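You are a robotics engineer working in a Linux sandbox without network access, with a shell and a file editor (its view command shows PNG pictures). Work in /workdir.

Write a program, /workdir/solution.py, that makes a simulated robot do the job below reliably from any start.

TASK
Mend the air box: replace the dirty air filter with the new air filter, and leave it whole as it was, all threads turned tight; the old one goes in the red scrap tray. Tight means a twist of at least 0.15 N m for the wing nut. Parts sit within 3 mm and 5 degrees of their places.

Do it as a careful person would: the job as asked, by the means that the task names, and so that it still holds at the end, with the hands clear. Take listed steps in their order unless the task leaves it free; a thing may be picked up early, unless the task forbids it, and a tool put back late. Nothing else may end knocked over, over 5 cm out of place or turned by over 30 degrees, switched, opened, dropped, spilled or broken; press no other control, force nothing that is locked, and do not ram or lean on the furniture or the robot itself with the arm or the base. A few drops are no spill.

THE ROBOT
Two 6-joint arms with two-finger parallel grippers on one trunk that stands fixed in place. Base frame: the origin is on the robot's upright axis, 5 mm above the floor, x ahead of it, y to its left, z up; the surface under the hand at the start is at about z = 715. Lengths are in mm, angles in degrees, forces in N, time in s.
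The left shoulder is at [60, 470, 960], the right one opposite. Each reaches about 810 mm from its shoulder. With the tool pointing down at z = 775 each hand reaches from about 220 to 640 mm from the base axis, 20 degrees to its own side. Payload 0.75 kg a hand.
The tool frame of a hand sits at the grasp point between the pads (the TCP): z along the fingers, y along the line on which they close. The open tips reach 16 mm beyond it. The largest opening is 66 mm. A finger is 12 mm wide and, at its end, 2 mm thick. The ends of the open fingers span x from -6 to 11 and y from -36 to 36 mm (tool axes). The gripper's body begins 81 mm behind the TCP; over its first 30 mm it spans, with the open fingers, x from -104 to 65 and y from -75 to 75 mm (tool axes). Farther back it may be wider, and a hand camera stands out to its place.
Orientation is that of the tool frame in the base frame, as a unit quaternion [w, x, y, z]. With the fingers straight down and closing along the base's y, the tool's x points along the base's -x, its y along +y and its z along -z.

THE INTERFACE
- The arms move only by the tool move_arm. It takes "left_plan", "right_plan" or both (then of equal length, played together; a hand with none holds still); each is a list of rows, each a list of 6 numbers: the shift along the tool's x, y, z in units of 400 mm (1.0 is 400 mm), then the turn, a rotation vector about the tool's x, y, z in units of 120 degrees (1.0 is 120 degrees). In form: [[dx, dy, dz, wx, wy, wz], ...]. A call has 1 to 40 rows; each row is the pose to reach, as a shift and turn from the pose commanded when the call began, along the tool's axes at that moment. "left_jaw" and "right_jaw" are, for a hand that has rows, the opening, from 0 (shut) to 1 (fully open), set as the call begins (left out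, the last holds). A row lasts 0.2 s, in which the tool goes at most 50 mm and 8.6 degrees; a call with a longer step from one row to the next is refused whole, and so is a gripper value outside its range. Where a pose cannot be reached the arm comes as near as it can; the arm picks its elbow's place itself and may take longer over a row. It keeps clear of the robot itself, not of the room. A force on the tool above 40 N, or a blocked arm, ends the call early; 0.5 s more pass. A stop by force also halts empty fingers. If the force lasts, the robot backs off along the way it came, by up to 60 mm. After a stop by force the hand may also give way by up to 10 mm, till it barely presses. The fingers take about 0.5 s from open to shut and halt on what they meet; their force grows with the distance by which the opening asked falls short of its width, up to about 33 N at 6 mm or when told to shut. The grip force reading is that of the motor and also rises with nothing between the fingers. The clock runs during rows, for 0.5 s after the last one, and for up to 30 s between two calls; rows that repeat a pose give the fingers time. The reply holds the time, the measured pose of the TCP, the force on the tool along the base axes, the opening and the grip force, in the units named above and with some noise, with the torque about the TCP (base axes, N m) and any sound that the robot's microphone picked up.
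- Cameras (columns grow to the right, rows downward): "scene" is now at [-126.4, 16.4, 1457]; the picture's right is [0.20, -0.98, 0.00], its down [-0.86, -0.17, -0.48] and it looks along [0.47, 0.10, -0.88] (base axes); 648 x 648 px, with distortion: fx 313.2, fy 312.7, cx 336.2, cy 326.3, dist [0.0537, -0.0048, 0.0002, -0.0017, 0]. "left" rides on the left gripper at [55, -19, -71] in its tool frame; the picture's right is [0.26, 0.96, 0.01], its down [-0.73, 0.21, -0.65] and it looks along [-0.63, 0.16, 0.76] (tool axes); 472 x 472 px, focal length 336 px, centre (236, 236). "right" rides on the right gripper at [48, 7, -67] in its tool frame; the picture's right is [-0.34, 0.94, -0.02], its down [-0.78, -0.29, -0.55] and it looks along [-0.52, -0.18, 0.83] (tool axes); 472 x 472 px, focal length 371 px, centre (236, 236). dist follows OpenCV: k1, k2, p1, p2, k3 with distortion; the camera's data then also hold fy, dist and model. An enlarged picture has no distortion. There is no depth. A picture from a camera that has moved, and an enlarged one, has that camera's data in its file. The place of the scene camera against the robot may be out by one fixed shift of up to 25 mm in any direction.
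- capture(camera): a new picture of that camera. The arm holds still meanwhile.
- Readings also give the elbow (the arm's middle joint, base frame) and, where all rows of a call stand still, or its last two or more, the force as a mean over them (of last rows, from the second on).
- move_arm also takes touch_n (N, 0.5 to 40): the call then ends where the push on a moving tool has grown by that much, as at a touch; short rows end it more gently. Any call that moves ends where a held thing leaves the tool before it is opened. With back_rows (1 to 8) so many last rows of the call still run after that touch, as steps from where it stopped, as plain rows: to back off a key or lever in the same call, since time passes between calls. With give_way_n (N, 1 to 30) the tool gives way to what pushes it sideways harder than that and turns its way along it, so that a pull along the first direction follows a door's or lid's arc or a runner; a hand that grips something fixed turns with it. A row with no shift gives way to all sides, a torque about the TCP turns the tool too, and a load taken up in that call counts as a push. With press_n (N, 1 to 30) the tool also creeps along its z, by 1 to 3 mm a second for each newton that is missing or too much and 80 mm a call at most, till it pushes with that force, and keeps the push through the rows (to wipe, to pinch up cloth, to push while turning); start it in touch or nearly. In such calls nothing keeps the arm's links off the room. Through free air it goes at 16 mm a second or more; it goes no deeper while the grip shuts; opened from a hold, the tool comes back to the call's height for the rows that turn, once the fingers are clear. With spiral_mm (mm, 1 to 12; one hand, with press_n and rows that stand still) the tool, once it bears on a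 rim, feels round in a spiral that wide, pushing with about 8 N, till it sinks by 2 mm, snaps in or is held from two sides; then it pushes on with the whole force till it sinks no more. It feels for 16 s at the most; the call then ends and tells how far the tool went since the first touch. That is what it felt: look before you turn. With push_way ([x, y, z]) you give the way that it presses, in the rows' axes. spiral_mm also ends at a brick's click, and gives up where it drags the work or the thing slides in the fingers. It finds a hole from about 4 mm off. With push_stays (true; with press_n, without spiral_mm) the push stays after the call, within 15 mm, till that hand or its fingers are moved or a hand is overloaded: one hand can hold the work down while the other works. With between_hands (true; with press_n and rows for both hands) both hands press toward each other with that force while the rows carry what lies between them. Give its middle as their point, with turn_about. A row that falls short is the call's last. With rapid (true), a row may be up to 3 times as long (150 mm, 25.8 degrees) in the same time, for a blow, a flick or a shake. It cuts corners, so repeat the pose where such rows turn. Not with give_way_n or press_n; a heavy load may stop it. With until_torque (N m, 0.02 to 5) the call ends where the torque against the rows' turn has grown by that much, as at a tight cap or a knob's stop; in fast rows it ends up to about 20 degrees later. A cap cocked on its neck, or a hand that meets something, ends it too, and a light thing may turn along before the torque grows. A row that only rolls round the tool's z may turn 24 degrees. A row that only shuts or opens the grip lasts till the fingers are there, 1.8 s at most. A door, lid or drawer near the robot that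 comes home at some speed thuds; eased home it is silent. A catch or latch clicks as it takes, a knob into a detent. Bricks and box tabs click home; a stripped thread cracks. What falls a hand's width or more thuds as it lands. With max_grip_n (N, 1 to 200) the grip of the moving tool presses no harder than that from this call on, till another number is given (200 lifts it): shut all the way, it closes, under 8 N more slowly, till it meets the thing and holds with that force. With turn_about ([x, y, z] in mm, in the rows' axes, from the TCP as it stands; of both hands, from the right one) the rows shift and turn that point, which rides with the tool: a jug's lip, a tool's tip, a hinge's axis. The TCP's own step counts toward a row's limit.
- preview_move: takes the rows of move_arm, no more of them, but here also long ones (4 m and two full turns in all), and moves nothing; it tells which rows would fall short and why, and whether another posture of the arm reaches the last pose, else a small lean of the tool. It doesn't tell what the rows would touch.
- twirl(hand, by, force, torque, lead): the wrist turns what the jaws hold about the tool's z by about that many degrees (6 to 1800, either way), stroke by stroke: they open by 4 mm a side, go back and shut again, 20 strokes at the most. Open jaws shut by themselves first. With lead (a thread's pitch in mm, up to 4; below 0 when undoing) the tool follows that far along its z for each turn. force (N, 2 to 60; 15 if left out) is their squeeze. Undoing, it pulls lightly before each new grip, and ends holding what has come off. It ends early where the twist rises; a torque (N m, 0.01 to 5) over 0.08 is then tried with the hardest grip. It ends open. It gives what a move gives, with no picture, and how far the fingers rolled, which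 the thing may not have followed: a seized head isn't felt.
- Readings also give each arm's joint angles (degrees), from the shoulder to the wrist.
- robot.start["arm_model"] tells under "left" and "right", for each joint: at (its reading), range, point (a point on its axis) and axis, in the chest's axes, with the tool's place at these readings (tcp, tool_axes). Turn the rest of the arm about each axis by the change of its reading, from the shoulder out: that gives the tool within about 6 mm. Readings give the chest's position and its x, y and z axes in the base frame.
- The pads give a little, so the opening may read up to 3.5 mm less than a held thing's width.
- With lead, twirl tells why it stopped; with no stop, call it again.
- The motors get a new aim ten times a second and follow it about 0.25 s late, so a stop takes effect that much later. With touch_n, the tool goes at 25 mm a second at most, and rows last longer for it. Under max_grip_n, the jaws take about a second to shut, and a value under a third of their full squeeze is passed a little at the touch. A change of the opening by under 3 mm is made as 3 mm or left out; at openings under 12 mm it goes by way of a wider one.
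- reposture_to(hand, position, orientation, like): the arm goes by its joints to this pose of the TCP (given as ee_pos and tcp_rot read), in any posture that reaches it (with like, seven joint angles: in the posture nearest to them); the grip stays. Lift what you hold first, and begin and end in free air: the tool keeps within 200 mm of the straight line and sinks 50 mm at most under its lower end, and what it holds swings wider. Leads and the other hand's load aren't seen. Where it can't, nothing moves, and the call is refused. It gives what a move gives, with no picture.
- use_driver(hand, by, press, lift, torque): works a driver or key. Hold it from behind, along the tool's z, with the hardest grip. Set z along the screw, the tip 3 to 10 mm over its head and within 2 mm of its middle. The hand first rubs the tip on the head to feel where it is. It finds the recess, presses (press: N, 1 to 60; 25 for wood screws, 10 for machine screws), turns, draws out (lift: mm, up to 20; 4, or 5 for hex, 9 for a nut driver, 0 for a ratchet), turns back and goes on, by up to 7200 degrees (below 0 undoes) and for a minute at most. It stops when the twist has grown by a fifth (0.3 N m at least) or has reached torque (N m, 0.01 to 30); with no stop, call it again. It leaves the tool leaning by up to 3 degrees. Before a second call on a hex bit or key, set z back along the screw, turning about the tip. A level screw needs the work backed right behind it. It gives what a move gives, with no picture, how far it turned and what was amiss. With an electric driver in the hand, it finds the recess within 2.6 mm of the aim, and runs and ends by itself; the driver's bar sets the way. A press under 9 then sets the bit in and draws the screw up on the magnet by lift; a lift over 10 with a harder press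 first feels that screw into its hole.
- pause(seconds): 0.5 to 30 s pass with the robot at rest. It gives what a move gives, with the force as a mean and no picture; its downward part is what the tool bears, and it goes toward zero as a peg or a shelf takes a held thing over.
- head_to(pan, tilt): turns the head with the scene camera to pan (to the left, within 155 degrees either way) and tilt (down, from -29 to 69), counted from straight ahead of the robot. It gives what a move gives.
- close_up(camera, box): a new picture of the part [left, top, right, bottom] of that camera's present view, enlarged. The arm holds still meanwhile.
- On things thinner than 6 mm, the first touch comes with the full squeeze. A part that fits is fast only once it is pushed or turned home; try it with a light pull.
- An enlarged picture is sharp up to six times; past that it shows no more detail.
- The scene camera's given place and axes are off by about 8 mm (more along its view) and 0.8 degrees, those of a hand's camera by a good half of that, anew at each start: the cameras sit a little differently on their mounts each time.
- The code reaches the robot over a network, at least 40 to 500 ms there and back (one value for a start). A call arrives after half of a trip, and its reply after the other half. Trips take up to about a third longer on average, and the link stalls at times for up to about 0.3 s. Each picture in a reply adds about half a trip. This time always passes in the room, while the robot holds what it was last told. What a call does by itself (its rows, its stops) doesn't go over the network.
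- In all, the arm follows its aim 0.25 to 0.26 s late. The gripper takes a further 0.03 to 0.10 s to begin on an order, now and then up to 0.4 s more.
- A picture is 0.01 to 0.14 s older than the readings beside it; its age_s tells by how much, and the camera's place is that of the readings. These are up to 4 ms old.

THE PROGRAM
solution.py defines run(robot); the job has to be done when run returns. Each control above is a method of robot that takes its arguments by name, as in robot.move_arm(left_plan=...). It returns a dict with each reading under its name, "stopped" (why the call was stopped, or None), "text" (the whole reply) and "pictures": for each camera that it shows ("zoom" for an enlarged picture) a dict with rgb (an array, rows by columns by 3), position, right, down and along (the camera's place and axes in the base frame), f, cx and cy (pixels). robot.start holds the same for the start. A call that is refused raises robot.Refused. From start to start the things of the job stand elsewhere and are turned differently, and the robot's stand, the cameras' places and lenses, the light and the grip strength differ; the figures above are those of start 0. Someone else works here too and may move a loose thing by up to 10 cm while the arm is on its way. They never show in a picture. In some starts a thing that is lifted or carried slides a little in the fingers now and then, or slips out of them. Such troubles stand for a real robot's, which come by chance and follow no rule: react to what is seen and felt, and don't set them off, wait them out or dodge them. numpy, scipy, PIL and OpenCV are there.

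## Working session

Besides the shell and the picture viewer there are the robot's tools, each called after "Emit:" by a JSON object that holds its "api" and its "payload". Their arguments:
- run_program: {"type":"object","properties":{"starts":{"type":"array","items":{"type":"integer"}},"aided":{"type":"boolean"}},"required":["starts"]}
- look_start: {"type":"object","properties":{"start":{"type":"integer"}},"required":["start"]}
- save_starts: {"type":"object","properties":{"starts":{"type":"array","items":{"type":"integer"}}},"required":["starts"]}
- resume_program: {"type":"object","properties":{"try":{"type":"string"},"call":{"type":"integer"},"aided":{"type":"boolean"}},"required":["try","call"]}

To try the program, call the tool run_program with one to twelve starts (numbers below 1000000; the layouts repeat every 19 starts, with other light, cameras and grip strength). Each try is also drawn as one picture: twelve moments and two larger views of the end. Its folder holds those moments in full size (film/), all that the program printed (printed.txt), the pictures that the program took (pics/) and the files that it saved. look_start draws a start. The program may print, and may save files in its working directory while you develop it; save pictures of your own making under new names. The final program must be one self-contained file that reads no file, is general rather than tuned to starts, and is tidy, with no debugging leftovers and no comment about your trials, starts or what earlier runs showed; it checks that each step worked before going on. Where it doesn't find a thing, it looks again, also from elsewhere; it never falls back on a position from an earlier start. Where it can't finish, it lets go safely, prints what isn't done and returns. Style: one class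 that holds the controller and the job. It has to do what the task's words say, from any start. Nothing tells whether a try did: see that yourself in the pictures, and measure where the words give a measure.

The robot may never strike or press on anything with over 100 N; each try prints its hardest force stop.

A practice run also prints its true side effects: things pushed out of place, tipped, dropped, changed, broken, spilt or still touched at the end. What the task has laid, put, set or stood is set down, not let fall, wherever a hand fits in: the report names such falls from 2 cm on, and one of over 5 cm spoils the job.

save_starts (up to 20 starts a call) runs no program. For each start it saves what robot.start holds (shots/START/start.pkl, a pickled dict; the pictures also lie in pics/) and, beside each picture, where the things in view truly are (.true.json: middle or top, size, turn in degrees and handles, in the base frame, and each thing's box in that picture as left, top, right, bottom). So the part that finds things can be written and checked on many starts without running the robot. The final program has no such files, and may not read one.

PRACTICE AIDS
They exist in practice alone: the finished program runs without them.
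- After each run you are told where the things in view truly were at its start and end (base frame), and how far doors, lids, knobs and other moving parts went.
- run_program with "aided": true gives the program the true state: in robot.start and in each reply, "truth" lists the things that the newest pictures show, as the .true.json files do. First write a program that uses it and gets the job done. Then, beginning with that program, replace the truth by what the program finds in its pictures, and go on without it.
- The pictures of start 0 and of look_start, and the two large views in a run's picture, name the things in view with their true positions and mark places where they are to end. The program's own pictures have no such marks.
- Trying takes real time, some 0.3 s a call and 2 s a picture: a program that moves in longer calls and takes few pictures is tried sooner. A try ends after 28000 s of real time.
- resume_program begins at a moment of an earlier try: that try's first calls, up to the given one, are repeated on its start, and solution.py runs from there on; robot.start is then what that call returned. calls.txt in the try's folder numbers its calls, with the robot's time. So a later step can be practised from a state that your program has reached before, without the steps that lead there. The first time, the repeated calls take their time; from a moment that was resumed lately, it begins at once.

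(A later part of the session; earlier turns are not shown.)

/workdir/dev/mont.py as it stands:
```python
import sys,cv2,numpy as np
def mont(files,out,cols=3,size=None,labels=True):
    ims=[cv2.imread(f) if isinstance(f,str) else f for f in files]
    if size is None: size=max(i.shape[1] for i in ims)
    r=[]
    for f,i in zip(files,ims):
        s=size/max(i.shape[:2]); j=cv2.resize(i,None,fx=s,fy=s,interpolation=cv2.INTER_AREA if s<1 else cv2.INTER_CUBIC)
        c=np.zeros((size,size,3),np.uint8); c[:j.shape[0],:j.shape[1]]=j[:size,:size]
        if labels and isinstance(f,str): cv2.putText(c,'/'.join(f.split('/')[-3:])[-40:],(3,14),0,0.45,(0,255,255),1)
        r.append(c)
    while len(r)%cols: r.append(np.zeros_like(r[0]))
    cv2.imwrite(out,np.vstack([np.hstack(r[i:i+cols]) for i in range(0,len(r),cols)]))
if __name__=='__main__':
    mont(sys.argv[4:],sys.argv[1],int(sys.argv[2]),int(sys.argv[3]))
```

```bash
cd /workdir && sed -n 760,1068p src/b_job.py; cat src/c_debug.py; cat mk.sh dev/r4.py dev/L.sh
```

```text
            self.check_tray()
        target = self.reachable(goal @ inv(self.hold), middle)
        target = shift(z=corners(item.model, goal)[:, 2].min() - corners(item.model, target @ self.hold)[:, 2].min()) @ target
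        self.settle(shift(z=min(45 if kind == "tray" else 25, (self.tool() - target)[2, 3])) @ target, 3)
        if self.lower(target, 16) > (23 if kind == "tray" else 11):
            self.table &= ~footprint(corners(item.model, goal))
            self.tray.where = None if kind == "tray" else "table"
            self.withdraw()
            raise InterruptedError(f"something lies where the {item.name} was to go")
        self.release()
        self.withdraw()
        item.spot = None
        if kind == "table":
            item.pose = level(item.pose)
            self.expect(item, 12, 0, 0.3)
        else:
            self.find(item)

    def check_tray(self):
        """Make sure that the tray has stayed where it was."""
        for view in self.views():
            pic = self.close_up(view, self.tray.pose, 150)
            hide(pic, fingers(66) + PALM + placed(self.held.model, self.hold), self.tool())
            pose, quality = match([pic], TRAY, [self.tray.pose], 30, 3, [8, 8, 0.05, 0.1, 0.1, 4])
            if quality > GOOD_FIT and apart(pose, self.tray.pose) < 22:
                return
        self.tray.where = None
        raise InterruptedError("the scrap tray is not where it was")

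    def insert(self, item, seat):
        """Line the held part up with its seat and lower it; where it catches, lift it and feel around."""
        def tool_at(offset, height):
            tool = inv(self.link) @ shift(*offset, height) @ self.box.pose @ seat @ inv(self.hold)
            if tilt_of(self.hold @ DOWN) > item.lean or norm(turn_of(self.reachable(tool) @ inv(tool))) > 3 + height / 4:
                raise InterruptedError(f"the {item.name} sits askew in the fingers")
            return tool

        def line_up(offset, height, tolerance):
            for _ in range(4):
                self.settle(tool_at(offset, height), 0.8 * tolerance, 5)
                seen = self.observe()
                if seen is None or np.abs((self.tool() - tool_at(offset, height)) @ self.hold @ foot)[:2].max() < tolerance:
                    return

        foot = np.c_[item.model[0][0][:28], np.ones(28)].T
        self.link = np.eye(4)
        self.travel(tool_at((0, 0), item.catch + 22), 20)
        height = (self.tool() - tool_at((0, 0), 0))[2, 3]
        pic = self.hand_picture()
        self.sight_hold(pic)
        if item.model is NUT:
            hide(pic, NUT, self.tool() @ self.hold)
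            self.sight(self.box, 12, pic=pic)
        line_up((0, 0), height, 4)
        if self.lower(tool_at((0, 0), item.catch + 8)) > 5:
            self.box.where = None
            raise InterruptedError(f"the {item.name} met something over its seat")
        for offset in PROBES:
            line_up(offset, item.catch + 3, 0.8)
            self.lower(tool_at(offset, 0), 1)
            self.sight_hold()
            seen = self.observe()
            error = inv(self.box.pose @ seat) @ self.link @ self.tool() @ self.hold
            if max(error[2, 3], (error @ foot)[2].max() - 2) < item.catch / 2 and (seen is None or norm(error[:2, 3]) < 3):
                return
            self.move(shift(z=max(item.catch + 5 - error[2, 3], 4)) @ self.tool(), 3)
        raise InterruptedError(f"the {item.name} does not go into its seat")

    def transfer(self, item, where):
        """Take a thing one leg toward a place; tells whether it is there."""
        if item.where == where:
            return True
        arm, grasp, goal, kind = self.route(item, where)
        self.use(arm)
        anchor = self.tray if kind == "tray" else self.box
        relative = inv(anchor.pose) @ goal
        if not self.held and kind == "tray":
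            self.travel(self.reachable(shift(z=130) @ goal @ grasp @ shift(x=45), goal[:3, 3]))
            self.expect(self.tray, 30, 12)
            self.tray.pose = level(shift(z=(self.box.pose - self.tray.pose)[2, 3]) @ self.tray.pose)
        if item.model is NUT and item.where == "box":
            self.unscrew(item)
            goal = self.route(item, where)[2]
        elif not self.held:
            self.pick(item, grasp)
        if kind != "box":
            self.set_down(item, anchor.pose @ relative if kind == "tray" else goal, kind)
            return item.where == where
        self.insert(item, relative)
        self.release()
        if item.model is NUT:
            self.note(self.box, shift(*(item.pose - self.link @ item.pose)[:3, 3]) @ self.box.pose)
            item.where = "box"
        else:
            item.pose = self.link @ item.pose
            self.withdraw()
            self.find(item)
        return item.where == where

    def slide_box(self, goal):
        """Slide the shut box over the table by its tube."""
        way = (goal - self.box.pose)[:2, 3]
        self.use(min(self.arms, key=lambda arm: max(self.stretch(arm, pose) for pose in (goal, self.box.pose))))
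        self.view_box()
        start, goal = self.box.pose, shift(*way) @ self.box.pose
        heading = np.degrees(np.arctan2(way[1], way[0])) - yaw_of(self.box.pose)
        grasps = [shift(z=100) @ turn(z=heading + flip) @ DOWN @ shift(x=-PAD_CENTRE) for flip in (90, 270)]
        self.close_in(self.box, min(grasps, key=lambda grasp: abs(self.roll(self.box.pose @ grasp))))
        self.jaws(0)
        grasp = inv(self.box.pose) @ level(self.tool() @ DOWN) @ DOWN
        target = shift(z=(self.box.pose - goal)[2, 3]) @ goal @ grasp
        self.move(target, 4)
        self.move(shift(*(target - self.tool())[:2, 3]) @ target, 4)
        self.note(self.box, shift(z=(self.box.pose - goal)[2, 3]) @ goal)
        self.ease()
        self.jaws(66)
        self.withdraw()
        self.drawn += way
        self.view_box(span=25, spin=12)
        self.drawn += (self.box.pose - start)[:2, 3] - way

    # ------------------------------------------------------------ the wing nuts

    def on_nut(self, nut, grasp, way):
        """Of the two upright tool poses for a grasp of a nut, the one that leaves the wrist most roll this way."""
        poses = [level(nut.pose) @ turn(z=flip) @ grasp for flip in (0, 180)]
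        return min(poses, key=lambda pose: way * self.roll(pose) + 1000 * (abs(self.roll(pose)) > ROLL_LIMIT - 10))

    def face_nut(self, nut, grasp, way):
        """With the fingers round a nut on its stud: open, wind the wrist back, look, and get ready to grip.

        Each grip drags the loose box a little toward the hand, so the hand stays on the side that it came from.
        """
        if self.reading("opening") < WING_SPAN + 11:
            self.jaws(WING_SPAN + 14)
        self.spin(self.roll(self.on_nut(nut, grasp, way)) - self.roll(self.tool()))
        nut.pose = level(nut.pose)
        self.expect(nut, 5, 90, 0.3)
        creep = (nut.pose - self.box.pose @ nut.seat)[:2, 3]
        goal = shift(*np.clip(-0.3 * creep, -1, 1)) @ self.on_nut(nut, grasp, way)
        if abs(self.roll(goal) - self.roll(self.tool())) > 15:
            self.spin(self.roll(goal) - self.roll(self.tool()))
        self.settle(goal)

    def grip_wings(self, nut, way):
        self.face_nut(nut, WING_GRASP, way)
        return self.grip(WING_SPAN)

    def wrench(self, nut, way, strokes):
        """Inch a nut round by its body, the fingers' edges behind its wings; tells whether it got tight."""
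        self.face_nut(nut, nut.grips[0] @ turn(z=22 * way) @ DOWN @ shift(x=-PAD_CENTRE), way)
        self.grip(nut.width)
        self.ease()
        twists = [0, 0]
        for _ in range(strokes):
            angle = -way * (5 if max(twists[-2:]) < TIGHT / 2 else 2.5)
            step = shift(x=PAD_CENTRE) @ turn(z=angle) @ shift(x=-PAD_CENTRE)
            if self.play([[*step[:3, 3], 0, 0, angle]]) or self.reading("opening") > nut.width + 7:
                break
            twists.append(self.reading("ft_torque")[2])
            if np.mean(twists[-3:]) > TIGHT or twists[-1] > 1.35 * TIGHT:
                return True
        return False

    def roll_left(self, way):
        return min(180, ROLL_LIMIT - way * self.roll(self.tool()))

    def centre_camera(self, nut):
        """Refine the camera's place against the roll axis from two looks at a nut, half a turn apart."""
        places = []
        for roll in (90, -90):
            self.spin(roll - self.roll(self.tool()))
            self.expect(nut, 5, 0, 0.3)
            places.append(apply(nut.pose, [0, 0, 9]))
        error = self.tool()[:3, :3].T @ (places[1] - places[0]) / 2
        self.arm.mount = shift(*np.clip(-error[:2], -2, 2)) @ self.arm.mount

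    def reach_nut(self, nut):
        """Come down round a nut that is on its stud."""
        self.use(min(self.arms, key=lambda arm: self.stretch(arm, nut.pose)))
        pic = self.view_box()
        self.sight(nut, 4, 90, 0.3, pic)
        grasp = min((self.on_nut(nut, WING_GRASP, way) for way in (1, -1)), key=lambda pose: abs(self.roll(pose)))
        self.travel(shift(z=30) @ grasp)
        self.settle(shift(z=30) @ grasp, 2)
        pic = self.expect(self.box, 6, 0)
        if not self.sight(nut, 6, 90, 0.3, pic):
            nut.where = None
            raise InterruptedError(f"the {nut.name} is not on its stud")
        self.jaws(WING_SPAN + 14)
        grasp = frame((nut.pose @ WING_GRASP)[:3, 3], grasp)
        self.settle(shift(z=18) @ grasp, 1.5)
        self.lower(grasp)
        self.settle(grasp)
        self.centre_camera(nut)

    def unscrew(self, nut):
        """Turn a nut off in half turns and lift it clear of its stud."""
        self.reach_nut(nut)
        self.wrench(nut, 1, 8)
        undone = 0
        for _ in range(30):
            if not self.grip_wings(nut, 1):
                continue
            hold, angle = inv(self.tool()) @ nut.pose, self.roll_left(1)
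            self.ease()
            self.spin(angle)
            nut.pose = self.tool() @ hold
            if not self.holds(WING_SPAN):
                continue
            undone += angle
            if undone > 360 * THREAD + 90:
                low = self.tool()
                self.move(shift(z=8) @ low, 2)
                if (self.tool() - low)[2, 3] > 4:
                    nut.pose = self.tool() @ hold
                    self.take(nut)
                    return
                self.move(low, 2)
        raise RuntimeError(f"the {nut.name} does not come off")

    def screw_on(self, nut):
        """Run a nut down that rests on its stud between the open fingers, and tighten it."""
        rises = []
        for _ in range(36):
            if not self.grip_wings(nut, -1):
                continue
            rises.append((nut.pose - self.box.pose @ nut.seat)[2, 3] + THREAD)
            hold, angle = inv(self.tool()) @ nut.pose, self.roll_left(-1)
            if len(rises) < 3 or rises[-1] > rises[0] - 0.7:
                self.move(shift(z=-2) @ self.tool(), 2)
            else:
                self.ease()
            if len(rises) < 2 * THREAD - 2:
                stopped = self.spin(-angle, 15, until_torque=0.15)
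            else:
                stopped = any(self.spin(-angle / 2, 3, until_torque=0.1) for _ in range(2))
            nut.pose = self.tool() @ hold
            if (stopped or not self.holds(WING_SPAN)) and self.wrench(nut, -1, 26):
                break
        else:
            nut.where = None
            raise InterruptedError(f"the {nut.name} does not get tight")
        self.jaws(WING_SPAN + 14)
        self.ease()
        self.withdraw()
        self.sight(self.box, 15)

    def fasten(self, nut):
        """Take a nut one leg toward being tight on its stud; tells whether it is."""
        if nut.where == "box":
            self.reach_nut(nut)
        if not self.transfer(nut, "box"):
            return False
        self.screw_on(nut)
        self.find(nut)
        if nut.where == "box" and (nut.pose - self.box.pose @ nut.seat)[2, 3] > 2.5 - THREAD:
            self.transfer(nut, "table")  # it has jammed before its seat
        return nut.where == "box"

    # ------------------------------------------------------------ the whole job

    def persist(self, step, *arguments):
        """Repeat a step till it is done, starting over when a thing slips, is moved or catches."""
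        for _ in range(10):
            try:
                for item in self.things:
                    if item.where is None:
                        self.find(item)
                if step(*arguments):
                    return
            except InterruptedError as trouble:
                print(f"Starting over: {trouble}.")
                if not self.held and self.arm.out:
                    self.ease()
                    self.let_go()
                    self.withdraw()
        raise RuntimeError("it failed too often")

    def draw_near(self):
        """Slide the box to where the hands can do the job; tells whether it is there."""
        start, place = self.box.pose, self.working_place()
        if apart(place, start) > 1:
            self.slide_box(place)
        return apart(place, start) <= 1

    def push_back(self):
        """Slide the box back by as much as it was drawn near; tells whether that is done."""
        if norm(self.drawn) > 15:
            self.slide_box(shift(*-self.drawn) @ self.box.pose)
        return norm(self.drawn) <= 15

    def run(self):
        self.persist(self.survey)
        self.persist(self.draw_near)
        for nut in self.nuts:
            self.persist(self.transfer, nut, "table")
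        self.persist(self.transfer, self.cover, "table")
        self.persist(self.transfer, self.old, "tray")
        self.persist(self.transfer, self.new, "box")
        self.persist(self.transfer, self.cover, "box")
        for nut in self.nuts:
            self.persist(self.fasten, nut)
        self.persist(self.push_back)
        self.stow()


def run(robot):
    AirBoxRepair(robot).run()


# ======================= DEBUG =======================
import pickle as _pk, traceback as _tb, time as _time, sys as _sys
np.set_printoptions(precision=1,suppress=True,linewidth=220)
_LOG=open('log.txt','w'); _J=[None]; _N=[0]; _C=[0]; _REC=[]; _P=[0]
def log(*a): print(f'[{_C[0]}]',*[('['+' '.join('%g'%(round(v,1)+0) for v in x)+']') if isinstance(x,np.ndarray) and x.ndim==1 else x for x in a],file=_LOG,flush=True)
def v6(T): return np.r_[T[:3,3],turn_of(T)]
def v4(T): return np.r_[T[:3,3],yaw_of(T),tilt_of(T)]
_picture=picture
def picture(data,*a):
    p=_picture(data,*a); p.rgb=data['rgb']; p.call=_C[0]; p.idx=_P[0]; _P[0]+=1; return p
_match=match
def match(pics,model,guesses,*a):
    t=_time.process_time(); T,q=_match(pics,model,guesses,*a); f=_sys._getframe(1)
    if f.f_code.co_name.startswith('<'): f=f.f_back
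    it=f.f_locals.get('item') or _J[0].held
    tag=f.f_code.co_name+'_'+(it.name.replace(' ','').replace('wing','')[:8] if it else '')
    _shot(pics,model,T,q,tag,guesses[0],_time.process_time()-t); return T,q
def _shot(pics,model,T,q,tag,g,t=0):
    ims=[]
    for pic in pics:
        im=(255*(pic.rgb[...,::-1]/255.)**.65).astype(np.uint8); im[pic.clear<.5,2]=70; k=708/len(im); im=cv2.resize(im,(708,708),interpolation=cv2.INTER_CUBIC)
        for u in (traced(pic,model,T)[1]+.5)*k-.5:
            if abs(u).max()<5000: cv2.circle(im,tuple(np.round(u*16).astype(int)),16,(0,255,0),-1,cv2.LINE_AA,4)
        ims.append(im)
    cv2.imwrite(f'{_N[0]:03d}_{tag}.jpg',np.hstack(ims)); log(f'  #{_N[0]} {tag} {"".join(p.camera[0] for p in pics)} q {q:.2f}',v4(T),'chg',np.r_[(T-g)[:3,3],turn_of(T@inv(g))],'%.0fs'%t if t>3 else '')
    _REC.append(dict(n=_N[0],tag=tag,T=T,g=g,q=q,model=model,tool=_J[0].tool(),opening=_J[0].reading('opening'),truth=_J[0].state.get('truth'),box=_J[0].box.pose,pics=[dict(call=pic.call,idx=pic.idx,cam=pic.pose,f=pic.focal,c=pic.centre,clear=np.packbits(pic.clear>.5)) for pic in pics])); _N[0]+=1
def _strip(p):
    if p is None: return None
    w=SimpleNamespace(**{k:v for k,v in vars(p.whole).items() if k not in ('planes','colours','rgb','whole')}); w.clear=np.float16(w.clear); w.whole=w
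    return moved(w,p.fix)
def _light(s):
    arms=[SimpleNamespace(**{**vars(a),'view':_strip(a.view)}) for a in s.arms]
    return dict(arms=arms,arm=arms[s.arm.name=='right'],overview=_strip(s.overview))
def _wrap(name,after=None):
    f=getattr(AirBoxRepair,name)
    def g(self,*a,**k):
        d=[getattr(x,'name',x) for x in a if not isinstance(x,np.ndarray) and not hasattr(x,'planes') and not callable(x)]
        if after is None: log(name,*d,self.arm.name,'t',self.state['time'])
        if name in ('persist','insert','set_down','screw_on','find') and after is None: _pk.dump({k:v for k,v in vars(self).items() if k not in ('robot','state')}|_light(self),open(f'state_{_C[0]}.pk','wb'))
        try: r=f(self,*a,**k)
        except Exception as e:
            if name in ('transfer','screw_on','slide_box','find','survey') and after is None: log('!!',name,repr(e),'\n      TRUTH',_tr(self,'filter','nut','cover','black air','scrap tray'))
            raise
        if after: 
            t=after(self,r,*a)
            if t is not None: log('  '+name,*t)
        return r
    setattr(AirBoxRepair,name,g)
def _tr(s,*names): return [(t['name'],t['centre'],t['yaw'],t['tilt']) for t in s.state.get('truth',[]) if any(n in t['name'] for n in names)]
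for _n in 'persist screw_on slide_box transfer find calibrate unscrew insert set_down check_seated close_in wrench fasten'.split():
    if hasattr(AirBoxRepair,_n): _wrap(_n)
_wrap('route',lambda s,r,*a:(a[0].name,r[0].name,'lean %.0f'%tilt_of(r[1]@DOWN),v4(r[2]),r[3]) if _sys._getframe(2).f_code.co_name!='reserve_spots' else None)
_wrap('working_place',lambda s,r:(v4(s.box.pose),v4(r),[None if p.spot is None else v4(p.spot)[[0,1,3]] for p in s.parts]))
_wrap('lower',lambda s,r,*a:('%.1f'%r,'xy',(s.tool()-a[0])[:2,3],s.reading('wrist_force')) if len(a)>1 or r>3 else None)
_wrap('grip',lambda s,r,*a:(s.reading('opening'),s.reading('finger_force'),s.tool()[:3,3]) if a[0]!=30 or not r else None)
_wrap('play',lambda s,r,*a:('W o',s.reading('opening'),'T',s.reading('ft_torque')[2],'F',s.reading('wrist_force'),apply(s.tool(),[4.5,0,0])) if _sys._getframe(2).f_code.co_name=='wrench' else None)
def print(*a,**k):
    import builtins
    if k or a==('CRASH',): builtins.print(*a,**k)
    else: log('PRINT',*a)
_wrap('sight_hold',lambda s,r,*a:(r,v6(s.hold@s.held.grips[0]@DOWN)[:3],'tilt',lean_of(s.hold@DOWN)[:2]))
def _rel(s,it):
    tr=s.state.get('truth',[]); b=[t for t in tr if t['name']=='black air box']; out=[]
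    for t in tr:
        if b and it.name.split()[0].replace('first','wing').replace('second','wing') in t['name']:
            out.append(np.r_[apply(turn(z=-yaw_of(s.box.pose)-wrap(b[0]['yaw']-yaw_of(s.box.pose),180)),np.subtract(t['centre'],b[0]['centre']))+[0,0,45.6]-(it.seat@it.middle)[:3,3],wrap(t['yaw']-b[0]['yaw'],180),t['tilt']])
    return min(out,key=lambda v:norm(v[:3])) if out else ''
_wrap('observe',lambda s,r,*a:(None,) if r is None else (v4(inv(s.box.pose@s.held.seat)@r),'true',_rel(s,s.held)))
_wrap('find',lambda s,r,it:(it.where,) if it.seat is None else (it.where,v4(inv(s.box.pose@it.seat)@it.pose),'true',_rel(s,it)))
_wrap('centre_camera',lambda s,r,*a:(s.arm.mount[:3,3],turn_of(s.arm.skew)))
_wrap('calibrate',lambda s,r,*a:(s.arm.mount[:3,3],turn_of(s.arm.skew)))
_wrap('spin',lambda s,r,*a:('%.0f'%a[0],'q6',s.reading('joint angles')[6],'o',s.reading('opening'),'T',s.reading('ft_torque')[2],'F',s.reading('wrist_force'),s.tool()[:3,3]) if s.reading('opening')<36 else None)
_wrap('settle',lambda s,r,*a:('poor',v6(inv(s.reachable(a[0]))@s.tool())) if norm((inv(s.reachable(a[0]))@s.tool())[:3,3]*[1,1,.6])>(a[1] if len(a)>1 else 1) else None)
_call=AirBoxRepair.call
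def _c(self,control,**k):
    r=_call(self,control,**k); _C[0]+=1
    ex=[l for l in r['text'].split('\n') if l and not l.startswith(('time','left_','right_','chest','head pan','taken','stops so far')) and 'joints allow' not in l] if control=='move_arm' else []
    if ex or r['stopped']: log('  TEXT',r['stopped'],ex)
    return r
AirBoxRepair.call=_c
def _restore(job,folder,n,start):
    st=_pk.load(open(f'/workdir/runs/{folder}/state_{n}.pk','rb')); vars(job).update(st)
    for x in job.filters: x.model=FILTER
    for x in job.nuts: x.model=NUT
    for p in [job.overview]+[a.view for a in job.arms]: p.clear=p.whole.clear=np.float32(p.whole.clear)
def run(robot):
    if 'arm_model' not in robot.start or 'scene' not in robot.start.get('pictures',{}):
        st=_pk.load(open('/workdir/shots/3/start.pkl','rb')); robot.start.setdefault('arm_model',st['arm_model']); robot.start['pictures']=st['pictures']
    job=_J[0]=AirBoxRepair(robot); t=_time.time()
    try: _main(job)
    except Exception: log(''.join(l for l in _tb.format_exc().splitlines(True) if not set(l.strip())<=set('~^') and ', in g' not in l and 'r=f(self' not in l)); print('CRASH')
    finally: _pk.dump(_REC,open('rec.pk','wb')); log('END real %.0f cpu %.0f'%(_time.time()-t,_time.process_time()))
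def _main(job): job.run()
#!/bin/bash
cd /workdir; cat src/a_vision.py src/b_job.py src/c_debug.py "$@" > solution.py; python3 -c "import ast;ast.parse(open('/workdir/solution.py').read())"
def _main(job):
    st=_pk.load(open('/workdir/runs/%s/state_%d.pk'%RES,'rb')); s=job
    for a,b in zip(s.arms,st['arms']): a.bias,a.skew,a.mount,a.out,a.command=b.bias,b.skew,b.mount,b.out,b.command
    for a,b in zip(s.things,st['things']): a.pose,a.where,a.spot=b.pose,b.where,b.spot
    s.table,s.tall,s.drawn=st['table'],st['tall'],st['drawn']
    s.overview=moved(s.overlook(),st['scene_shift']); hide(s.overview,DECK,np.eye(4))
    for a in s.arms: s.arm=a; s.stow()
    s.persist(s.transfer,s.new,'box'); s.persist(s.transfer,s.cover,'box')
    for n in s.nuts: s.persist(s.transfer,n,'box'); s.withdraw(); s.find(n)
L () 
{ 
    awk -F'[][]' -v a=$2 -v b=$3 '($2>=a && $2<=b) || (/TRUTH/ && p>=a && p<=b){print} {if($2+0>0 && !/TRUTH/)p=$2}' runs/$1/log.txt | cut -c1-${4:-150}
}
```

```bash
cd /workdir && sed -i 's/nut\.width)/nut.widths[1])/; s/nut\.width + 7/nut.widths[1] + 7/' src/b_job.py && grep -n "\.width\b" src/b_job.py; echo "RES=('018_start7',433)" > /tmp/x.py; ./mk.sh dev/r4.py /tmp/x.py; cat dev/off.py; cat dev/ed.py; cat dev/st.py
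```

```text
import pickle,sys,time,numpy as np
exec(open('/workdir/src/a_vision.py').read()+open('/workdir/src/b_job.py').read())
np.set_printoptions(precision=1,suppress=True,linewidth=200)
def v4(T): return np.r_[T[:3,3],yaw_of(T),tilt_of(T)]
def load(run,n):
    k=int(run.split('start')[1]); s=AirBoxRepair(SimpleNamespace(start=pickle.load(open(f'/workdir/shots/{k if k<38 else k%19}/start.pkl','rb'))))
    st=pickle.load(open(f'/workdir/runs/{run}/state_{n}.pk','rb'))
    for a,b in zip(s.arms,st['arms']): a.bias,a.skew,a.mount,a.shoulder=b.bias,b.skew,b.mount,b.shoulder
    for a,b in zip(s.things,st['things']): a.pose,a.where,a.spot=b.pose,b.where,b.spot
    s.table,s.tall,s.drawn=st['table'],st['tall'],st['drawn']; return s
def show(s,it,where):
    t=time.time()
    try: a,g,goal,kind=s.route(it,where); print(it.name,where,a.name,'lean %.0f -> %.0f'%(tilt_of(it.pose@g@DOWN),tilt_of(goal@g@DOWN)),v4(it.pose),v4(goal),kind,'%.1fs'%(time.time()-t)); return goal
    except RuntimeError as e: print(e,v4(it.pose))
if __name__=='__main__':
    s=load('018_start7',433)
    show(s,s.new,'box'); show(s,s.cover,'box'); show(s,s.nuts[0],'box')
    for run,n in (('018_start7',433),('018_start2',408)):
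      s=load(run,n)
      for it,t in ((s.nuts[0],122),(s.nuts[1],122),(s.new,90)):
        p0=shift(*it.pose[:2,3],s.box.pose[2,3]) if it.where!='box' else shift(410,-220,s.box.pose[2,3])
        for yaw in (0,90,180,270):
            it.pose=p0@turn(z=yaw)@resting(it.model,turn(t)); it.where='astray'
            g=show(s,it,'box')
            if g is not None and tilt_of(g)>60: it.pose=g; print('   ',end=''); show(s,it,'box')
class Ed:
    def __init__(s,f): s.f='/workdir/src/'+f; s.s=open(s.f).read()
    def rep(s,a,b):
        assert s.s.count(a)==1,(s.s.count(a),a)
        s.s=s.s.replace(a,b)
    def cut(s,a,b,new):
        i=s.s.index(a); j=s.s.index(b,i+1); s.s=s.s[:i]+new+s.s[j:]
    def save(s): open(s.f,'w').write(s.s)
import sys,glob,re
for d in sorted(glob.glob(f'/workdir/runs/{sys.argv[1]}_*'),key=lambda x:int(x.split('start')[-1])):
    L=open(d+'/log.txt').read().split('\n')
    print('==',d.split('/')[-1],L[-2][:60])
    oor=0;ins=[];tw=[];cur=None
    for i,l in enumerate(L):
        if '] insert' in l: cur=[l.split()[2][:3],0]; ins.append(cur)
        if re.match(r'\[\d+\] (check_seated|screw_on|!!|transfer)',l): cur=None
        if cur and '  lower' in l: cur[1]+=1
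        if '] wrench' in l and ' -1 ' in l:
            t=[]
            for m in L[i+1:]:
                if re.match(r'\[\d+\] \w',m): break
                x=re.search(r'play W .* T (\S+)',m)
                if x: t.append(float(x.group(1)))
            tw.append((len(t),t[-3:]))
        if '!!' in l or 'Error' in l: print('   ',l.replace('InterruptedError','')[:130])
        if 'out of reach' in l: oor+=1
        elif 'TEXT' in l and 'torque grew' not in l and 'left the tool' not in l and 'passed its limit' not in l: print('   ',l[:130])
    print('    ins',ins,'tw',tw,'oor',oor)
```

Emit:
{"api": "resume_program", "payload": {"try": "018_start7", "call": 433, "aided": true}}

```text
start 7: the program ran to its end; ended at 1058 s after 344 calls; force stops 0; side effects: none; picture: runs/023_start7/film.png
truly, at the start (base frame, mm): black air box middle [461.0, 10.0, 761.0], turned -176.0 degrees; new air filter middle [437.0, -312.0, 744.0], turned -14.0 degrees; grey air box cover middle [461.0, 10.0, 789.0], turned -176.0 degrees; wing nut middle [525.0, 15.0, 804.0], turned -176.0 degrees; wing nut middle [398.0, 6.0, 804.0], turned -176.0 degrees; scrap top [671.0, 255.0, 720.0], turned -103.0 degrees; red scrap tray middle [671.0, 255.0, 733.0], turned -103.0 degrees
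truly, at the end (base frame, mm): black air box middle [400.0, -75.0, 761.0], turned -176.0 degrees; new air filter middle [400.0, -76.0, 758.0], turned 5.0 degrees; grey air box cover middle [400.0, -74.0, 789.0], turned -176.0 degrees; wing nut middle [464.0, -71.0, 810.0], turned 90.0 degrees; wing nut middle [336.0, -79.0, 810.0], turned 77.0 degrees; dirty air filter middle [677.0, 267.0, 748.0], turned -179.0 degrees; scrap top [671.0, 255.0, 720.0], turned -103.0 degrees; blue tray middle [241.0, -560.0, 730.0], turned -129.0 degrees
```

```bash
cd /workdir && cut -c1-150 runs/023_start7/log.txt | grep -v "watch_" | head -120; grep watch_ runs/023_start7/log.txt | awk '{print $3,$4,$6}' | tr '\n' ';' | sed 's/watch_//g'
```

```text
[10] persist new filter box right t 630.8
[10] transfer new filter box right t 630.8
[10]   route new filter right lean 0 [399.6 -70 728.7 3.7 0] box
[11] close_in new filter 66 right t 634.1
[14]   #0 sight_newfilte r q 0.89 [437.2 -314.2 715.5 -13 1.9] chg [-0.8 0.4 1.3 -1.7 0.7 2.2] 
[16]   #1 sight_newfilte r q 0.98 [438 -311.4 715.6 -12.9 2] chg [-0.7 -0.9 0 -1.9 0.3 0.1] 
[25]   grip 46.2 33.1 [435.8 -306 763.5]
[26] insert new filter right t 658.7
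[29]   #2 sight_hold_newfilte r q 0.88 [4.2 -0.7 47.6 0.3 178.2] chg [1.3 -0.7 -0.3 0.9 -1.2 0.3] 
[29]   sight_hold True [5.5 0.1 -0.4] tilt [0.9 -1.6]
[31]   #5 observe_newfilte s q 0.87 [397 -70.2 820.6 3 1.5] chg [-3.5 -0.4 0 0 0 -0.4] 
[31]   observe [-2.6 0 92 -0.7 1.5] true [0 0 92 -1 1]
[50]   #8 observe_newfilte s q 0.39 [392.4 -65.8 737.9 4 0.1] chg [-7.1 4.4 0.1 0 0 0.2] 
[50]   observe None
[53]   lower 1.6 xy [-0.7 0.5] [-3.5, -2.4, 5.5]
[54]   #9 sight_hold_newfilte r q 0.95 [3 -1.1 48.3 -0.3 177.7] chg [-1.2 -0.4 0.7 1.2 0.6 -0.5] 
[54]   sight_hold True [3.8 0.7 0.4] tilt [2.1 -1]
[56]   #12 observe_newfilte s q 0.33 [397.5 -66.4 729.5 3.7 1.6] chg [-0.2 2.6 0 0 0 -0.8] 
[56]   observe None
[59] find new filter right t 701.6
[70]   #16 seek_newfilte sr q 0.71 [401.2 -69.3 729 4.1 1.6] chg [3.4 -0.2 -0.4 -0.2 -0.2 -0.3] 
[70]   find box [1.7 0.7 0.4 0.4 1.6] true [1 -0.1 1 1 0]
[70] persist cover box right t 713.8
[70] transfer cover box right t 713.8
[70]   route cover right lean 0 [399.6 -70 754.7 3.7 0] box
[71] close_in cover 66 right t 719.1
[73]   #17 sight_cover r q 0.99 [404 -191.1 714.6 -0.2 3.1] chg [1.2 6.9 0.3 3 -0.6 -0.2] 
[75]   #18 sight_cover r q 0.92 [402.2 -198.1 714.4 -0.2 0.1] chg [-0.4 0.1 0.1 0.1 0 0] 
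[84] insert cover right t 737.2
[87]   #19 sight_hold_cover r q 0.76 [4.4 0.3 58.9 -180 179.7] chg [0.3 0.3 0 0 -0.2 0] 
[87]   sight_hold True [4.7 0.3 -1.1] tilt [0 -0.3]
[89]   #22 observe_cover s q 0.73 [399.9 -71.7 818.7 4 0.2] chg [0.8 0.4 0.1 0 0 0.3] 
[89]   observe [0.2 -1.7 64 0.3 0.2] true [-0.1 -1 64.6 -1 0]
[105]   #25 observe_cover s q 0.67 [400.1 -71 771.3 4 0.1] chg [0.6 -0.9 -0.1 0 0 0.1] 
[105]   observe [0.4 -1.1 16.7 0.3 0.1] true [0 0 17.6 -1 0]
[113]   settle poor [0 -0.7 1.5 0.3 -0.1 -0.2]
[115]   #28 observe_cover s q 0.69 [399.7 -70.9 770.2 3.8 0.3] chg [-0.1 0.2 0.1 0 0 -0.1] 
[115]   observe [0 -0.9 15.5 0.1 0.3] true [-0.9 1.1 16.6 -1 0]
[120]   #31 observe_cover s q 0.66 [399.4 -70.2 771.6 3.7 0.1] chg [-0.2 0.1 0 0 0 0] 
[120]   observe [-0.2 -0.2 17 0 0.1] true [-0.9 1.1 17.6 -1 0]
[123]   lower 7.9 xy [1.3 0.8] [3.0, 4.3, 9.5]
[124]   #32 sight_hold_cover r q 0.46 [4.4 -1.1 58.4 -175.9 178.6] chg [0 -1.4 -0.4 1.3 -0.2 4.1] 
[124]   #33 sight_hold_cover r q 0.71 [9.1 0 59 -179.9 174.1] chg [29.1 0.4 7.4 -1.6 30.1 10] 
[124]   sight_hold True [3 0 -0.7] tilt [0 5.9]
[126]   #36 observe_cover s q 0.67 [396.6 -69.7 762.4 3.4 6] chg [0.3 -0.1 -0.1 0 0 -0.2] 
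[126]   observe [-3 0.6 7.8 -0.3 6] true [-0.9 2.1 8.6 -1 6]
[130]   #39 observe_cover s q 0.70 [400 -69.5 772.5 3.9 0.2] chg [0.5 0.3 0.1 0 0 0.4] 
[130]   observe [0.4 0.5 17.8 0.2 0.2] true [-0.9 1.1 18.6 -1 0]
[134]   #42 observe_cover s q 0.69 [399.8 -69.9 771.6 3.9 0.2] chg [0 0.1 0 0 0 0.1] 
[134]   observe [0.2 0.1 16.9 0.2 0.2] true [-2 0.1 17.6 -1 0]
[136]   lower 11.5 xy [0.8 0.6] [-4.5, -7.2, 5.8]
[137]   #43 sight_hold_cover r q 0.72 [11.6 0.1 58.4 180 170.6] chg [2.5 0.1 -0.6 -0.2 3.5 -0.1] 
[137]   sight_hold True [1.8 -0.1 -0.8] tilt [-0.2 9.4]
[139]   #46 observe_cover sl q 0.67 [398.5 -69.9 771.3 3 1.9] chg [0.3 -1 4.8 -2.1 -2.3 -0.8] 
[139]   observe [-1.1 0.2 16.6 -0.7 1.9] true [-0.9 1.1 11.6 -1 3]
[140] !! transfer InterruptedError('the cover sits askew in the fingers') 
      TRUTH [('black air box', [400.0, -75.0, 761.0], -176.0, 0), ('new air filter', [401.0, -75.0, 758.0], 5.0, 0), ('grey air box cover', [399.0, -7
[140] PRINT Starting over: the cover sits askew in the fingers.
[140] transfer cover box right t 801.7
[140]   route cover right lean 9 [410 -210 714.7 0 0] table
[140] set_down cover table right t 801.7
[143]   #47 sight_hold_cover r q 0.83 [11.7 0.4 58.3 -180 170.8] chg [0.1 0.3 -0.1 -0.3 -0.2 0.1] 
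[143]   sight_hold True [2.1 -0.1 -0.9] tilt [-0.5 9.2]
[150]   lower 3.3 xy [1.2 0.8] [-2.7, -1.8, 10.3]
[154]   #48 sight_cover r q 0.97 [411.3 -208.6 715.2 -3.6 0.3] chg [-0.1 0.4 -2.7 0.3 0.1 -3.6] 
[154] transfer cover box right t 823.3
[154]   route cover right lean 0 [399.6 -70 754.7 3.7 0] box
[154] close_in cover 66 right t 823.3
[157]   #49 sight_cover r q 0.99 [412 -210.7 714.5 -3.9 0.1] chg [0.7 -2.1 -0.7 -0.4 -0.1 -0.3] 
[159]   #50 sight_cover r q 0.95 [411.3 -210.5 714.5 -3.8 0.1] chg [-0.7 -0.1 0.1 0 0 0.1] 
[168] insert cover right t 842.2
[171]   #51 sight_hold_cover r q 0.76 [4.8 -0.2 60.9 -179.8 179.9] chg [-0.7 -0.2 0.3 0.1 -0.2 0.2] 
[171]   sight_hold True [4.8 -0.2 0.9] tilt [0.1 0]
[173]   #54 observe_cover s q 0.67 [400.8 -68.3 818.1 3.6 0.3] chg [1.3 1 0.1 0 0 0.1] 
[173]   observe [1.3 1.7 63.4 -0.1 0.3] true [0.1 2 63.6 -1 0]
[191]   #57 observe_cover s q 0.68 [398.6 -71.5 771.6 3.9 0.1] chg [-0.4 -1.2 0 0 0 0.3] 
[191]   observe [-1.1 -1.4 17 0.2 0.1] true [-1 0.1 17.6 -1 0]
[194]   #60 observe_cover s q 0.68 [399.5 -69.8 771.2 3.9 0.1] chg [0.1 0.1 0.1 0 0 0] 
[194]   observe [-0.1 0.2 16.5 0.2 0.1] true [-0.9 2.1 16.6 -1 0]
[198]   lower 3.1 xy [1.3 0.1] [-1.6, -3.4, 5.9]
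[199]   #61 sight_hold_cover r q 0.71 [7 -0.3 60.8 179.9 177.3] chg [2.3 -0.1 -0.1 0.2 2.7 -0.2] 
[199]   sight_hold True [4.2 0 0.9] tilt [0.3 2.7]
[201]   #64 observe_cover s q 0.71 [398.4 -69.8 757.8 4.7 2.3] chg [-0.7 0.1 0 0 0 0.2] 
[201]   observe [-1.2 0.3 3.2 1 2.3] true [0.1 1 3.6 0 2]
[204] find cover right t 886.5
[214]   #68 seek_cover slr q 0.66 [398.5 -70.2 756.6 3.6 0.4] chg [0.1 -0.4 -1.3 -0.3 -2.4 -1.1] 
[214]   find box [-1.2 -0.1 1.9 -0.1 0.4] true [0.1 1 0.6 0 0]
[214] persist first wing nut box right t 894.3
[214] transfer first wing nut box right t 894.3
[214]   route first wing nut right lean 0 [463.5 -65.9 800.7 -86.3 0] box
[215] close_in first wing nut 33.5 right t 899.6
[217]   #69 sight_firstnut r q 0.88 [540.8 -200.3 713.2 -91.3 0.5] chg [0.4 -0.6 -0.9 0 0.5 -4.2] 
[220]   #70 sight_firstnut r q 0.96 [541.2 -200.4 714.4 -90.9 0.4] chg [-0.3 0 1.2 0.3 -0.2 6.5] 
[232]   grip 12.3 33.5 [541.6 -196.2 732.9]
[233] insert first wing nut right t 924.1
[236]   #71 sight_hold_firstnut r q 0.89 [3.5 -0.3 18.8 -0.5 179.8] chg [-1 -0.3 0.3 0.2 0.1 -0.5] 
[236]   sight_hold True [3.5 -0.2 0.3] tilt [0.2 0.2]
[236]   #72 sight_airbox r q 0.73 [400.1 -72.1 714.1 3.7 0.3] chg [0.5 -2 -0.5 -0.3 0 0] 
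[239]   #76 observe_firstnut sr q 0.71 [464.7 -65.2 823.8 -85.9 0.2] chg [0 0 0 0 0 0] 
[239]   observe [1.3 2.8 23.7 -89.6 0.2] true [1.3 2.4 24.1 -90 1]
[247]   #80 observe_firstnut sr q 0.85 [463.2 -69 808 -86.4 0.1] chg [-0.3 -1.1 0.1 0 0 -0.1] 
[247]   observe [-0.8 -1.6 7.9 -89.9 0.1] true [-0.9 -1.4 8.1 89 1]
[256]   #84 observe_firstnut sr q 0.81 [464.2 -66.9 808.1 -86.3 0.3] chg [0.2 -0.1 -0.1 0 0 -0.1] 
[256]   observe [0.3 0.5 8 -89.9 0.3] true [0.2 0.5 8.1 89 0]
[258]   lower 3.8 xy [0.9 0.4] [5.0, 4.3, 9.3]
[259]   #85 sight_hold_firstnut r q 0.91 [3.7 -0.2 18.6 -0.6 179.9] chg [0.2 0 -0.2 -0.2 -0.2 -0.1] 
[259]   sight_hold True [3.7 -0.3 0.1] tilt [-0.1 -0.1]
[262]   #89 observe_firstnut sr q 0.77 [464.3 -66.9 803.8 -86.3 0.4] chg [-0.5 0.2 -0.2 0 0 0.1] 
[262]   observe [0.5 0.5 3.7 -90 0.4] true [1.2 0.5 4.1 89 0]
[268]   #93 observe_firstnut sr q 0.63 [463.9 -67.8 808.6 -86.7 0.3] chg [-0.3 0.2 0 0 0 -0.1] 
[268]   observe [-0.1 -0.4 8.5 -90.3 0.3] true [1.1 -0.5 9.1 88 2]
[270]   lower -0.2 xy [-0.5 -0.7] [3.7, 3.9, 6.5]
[271]   #94 sight_hold_firstnut r q 0.84 [3.2 0.1 18.7 1.8 178.9] chg [-0.4 0.3 0.1 -0.2 -1 2.3] 
[271]   sight_hold True [3.6 0 0.2] tilt [-0.2 -1.1]
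[274]   #98 observe_firstnut sr q 0.79 [463.4 -67.6 799.9 -88.8 1] chg [0.4 0.2 0.1 0 0 0] 
[274]   observe [-0.5 -0.1 -0.2 -92.5 1] true [0.1 -0.5 0.1 86 0]
[277] find first wing nut right t 973.4
[286]   #102 seek_firstnut sr q 0.81 [463 -67.8 801.7 -89 1.2] chg [-0.7 -0.3 1.7 -0.3 -1.6 -0.2] 
[286]   find box [-1.2 -0.4 1.5 -92.6 1.2] true [0.1 -0.5 0.1 86 0]
[286] persist second wing nut box right t 981.3
newfilte s 0.76;newfilte l 0.30;newfilte s 0.69;newfilte l 0.27;newfilte s 0.74;newfilte l 0.25;newfilte s 0.78;newfilte l 0.26;newfilte r 0.69;cover s 0.71;cover l 0.20;cover s 0.72;cover l 0.41;cover s 0.71;cover l 0.33;cover s 0.72;cover l 0.40;cover s 0.73;cover l 0.45;cover s 0.73;cover l 0.39;cover s 0.72;cover l 0.38;cover s 0.68;cover l 0.46;cover s 0.65;cover l 0.20;cover s 0.75;cover l 0.42;cover s 0.73;cover l 0.41;cover s 0.67;cover l 0.41;cover s 0.69;cover l 0.58;cover r 0.95;firstnut s 0.81;firstnut l 0.25;firstnut r 0.74;firstnut s 0.75;firstnut l 0.33;firstnut r 0.59;firstnut s 0.76;firstnut l 0.30;firstnut r 0.61;firstnut s 0.76;firstnut l 0.29;firstnut r 0.58;firstnut s 0.75;firstnut l 0.28;firstnut r 0.62;firstnut s 0.79;firstnut l 0.31;firstnut r 0.49;firstnut s 0.82;firstnut l 0.19;firstnut r 0.79;secondnu s 0.77;secondnu l 0.28;secondnu r 0.57;secondnu s 0.76;secondnu l 0.35;secondnu r 0.42;secondnu s 0.75;secondnu l 0.44;secondnu r 0.33;secondnu s 0.83;secondnu l 0.19;secondnu r 0.76;
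```

```bash
cd /workdir/runs/023_start7 && python3 ../../dev/mont.py /tmp/m.png 3 560 003_*.jpg 004_*.jpg 007_*.jpg 008_*.jpg 014_*.jpg 027_*.jpg; ls | head -30
```

```text
000_sight_newfilte.jpg
001_sight_newfilte.jpg
002_sight_hold_newfilte.jpg
003_watch_newfilte.jpg
004_watch_newfilte.jpg
005_observe_newfilte.jpg
006_watch_newfilte.jpg
007_watch_newfilte.jpg
008_observe_newfilte.jpg
009_sight_hold_newfilte.jpg
010_watch_newfilte.jpg
011_watch_newfilte.jpg
012_observe_newfilte.jpg
013_watch_newfilte.jpg
014_watch_newfilte.jpg
015_watch_newfilte.jpg
016_seek_newfilte.jpg
017_sight_cover.jpg
018_sight_cover.jpg
019_sight_hold_cover.jpg
020_watch_cover.jpg
021_watch_cover.jpg
022_observe_cover.jpg
023_watch_cover.jpg
024_watch_cover.jpg
025_observe_cover.jpg
026_watch_cover.jpg
027_watch_cover.jpg
028_observe_cover.jpg
029_watch_cover.jpg
```

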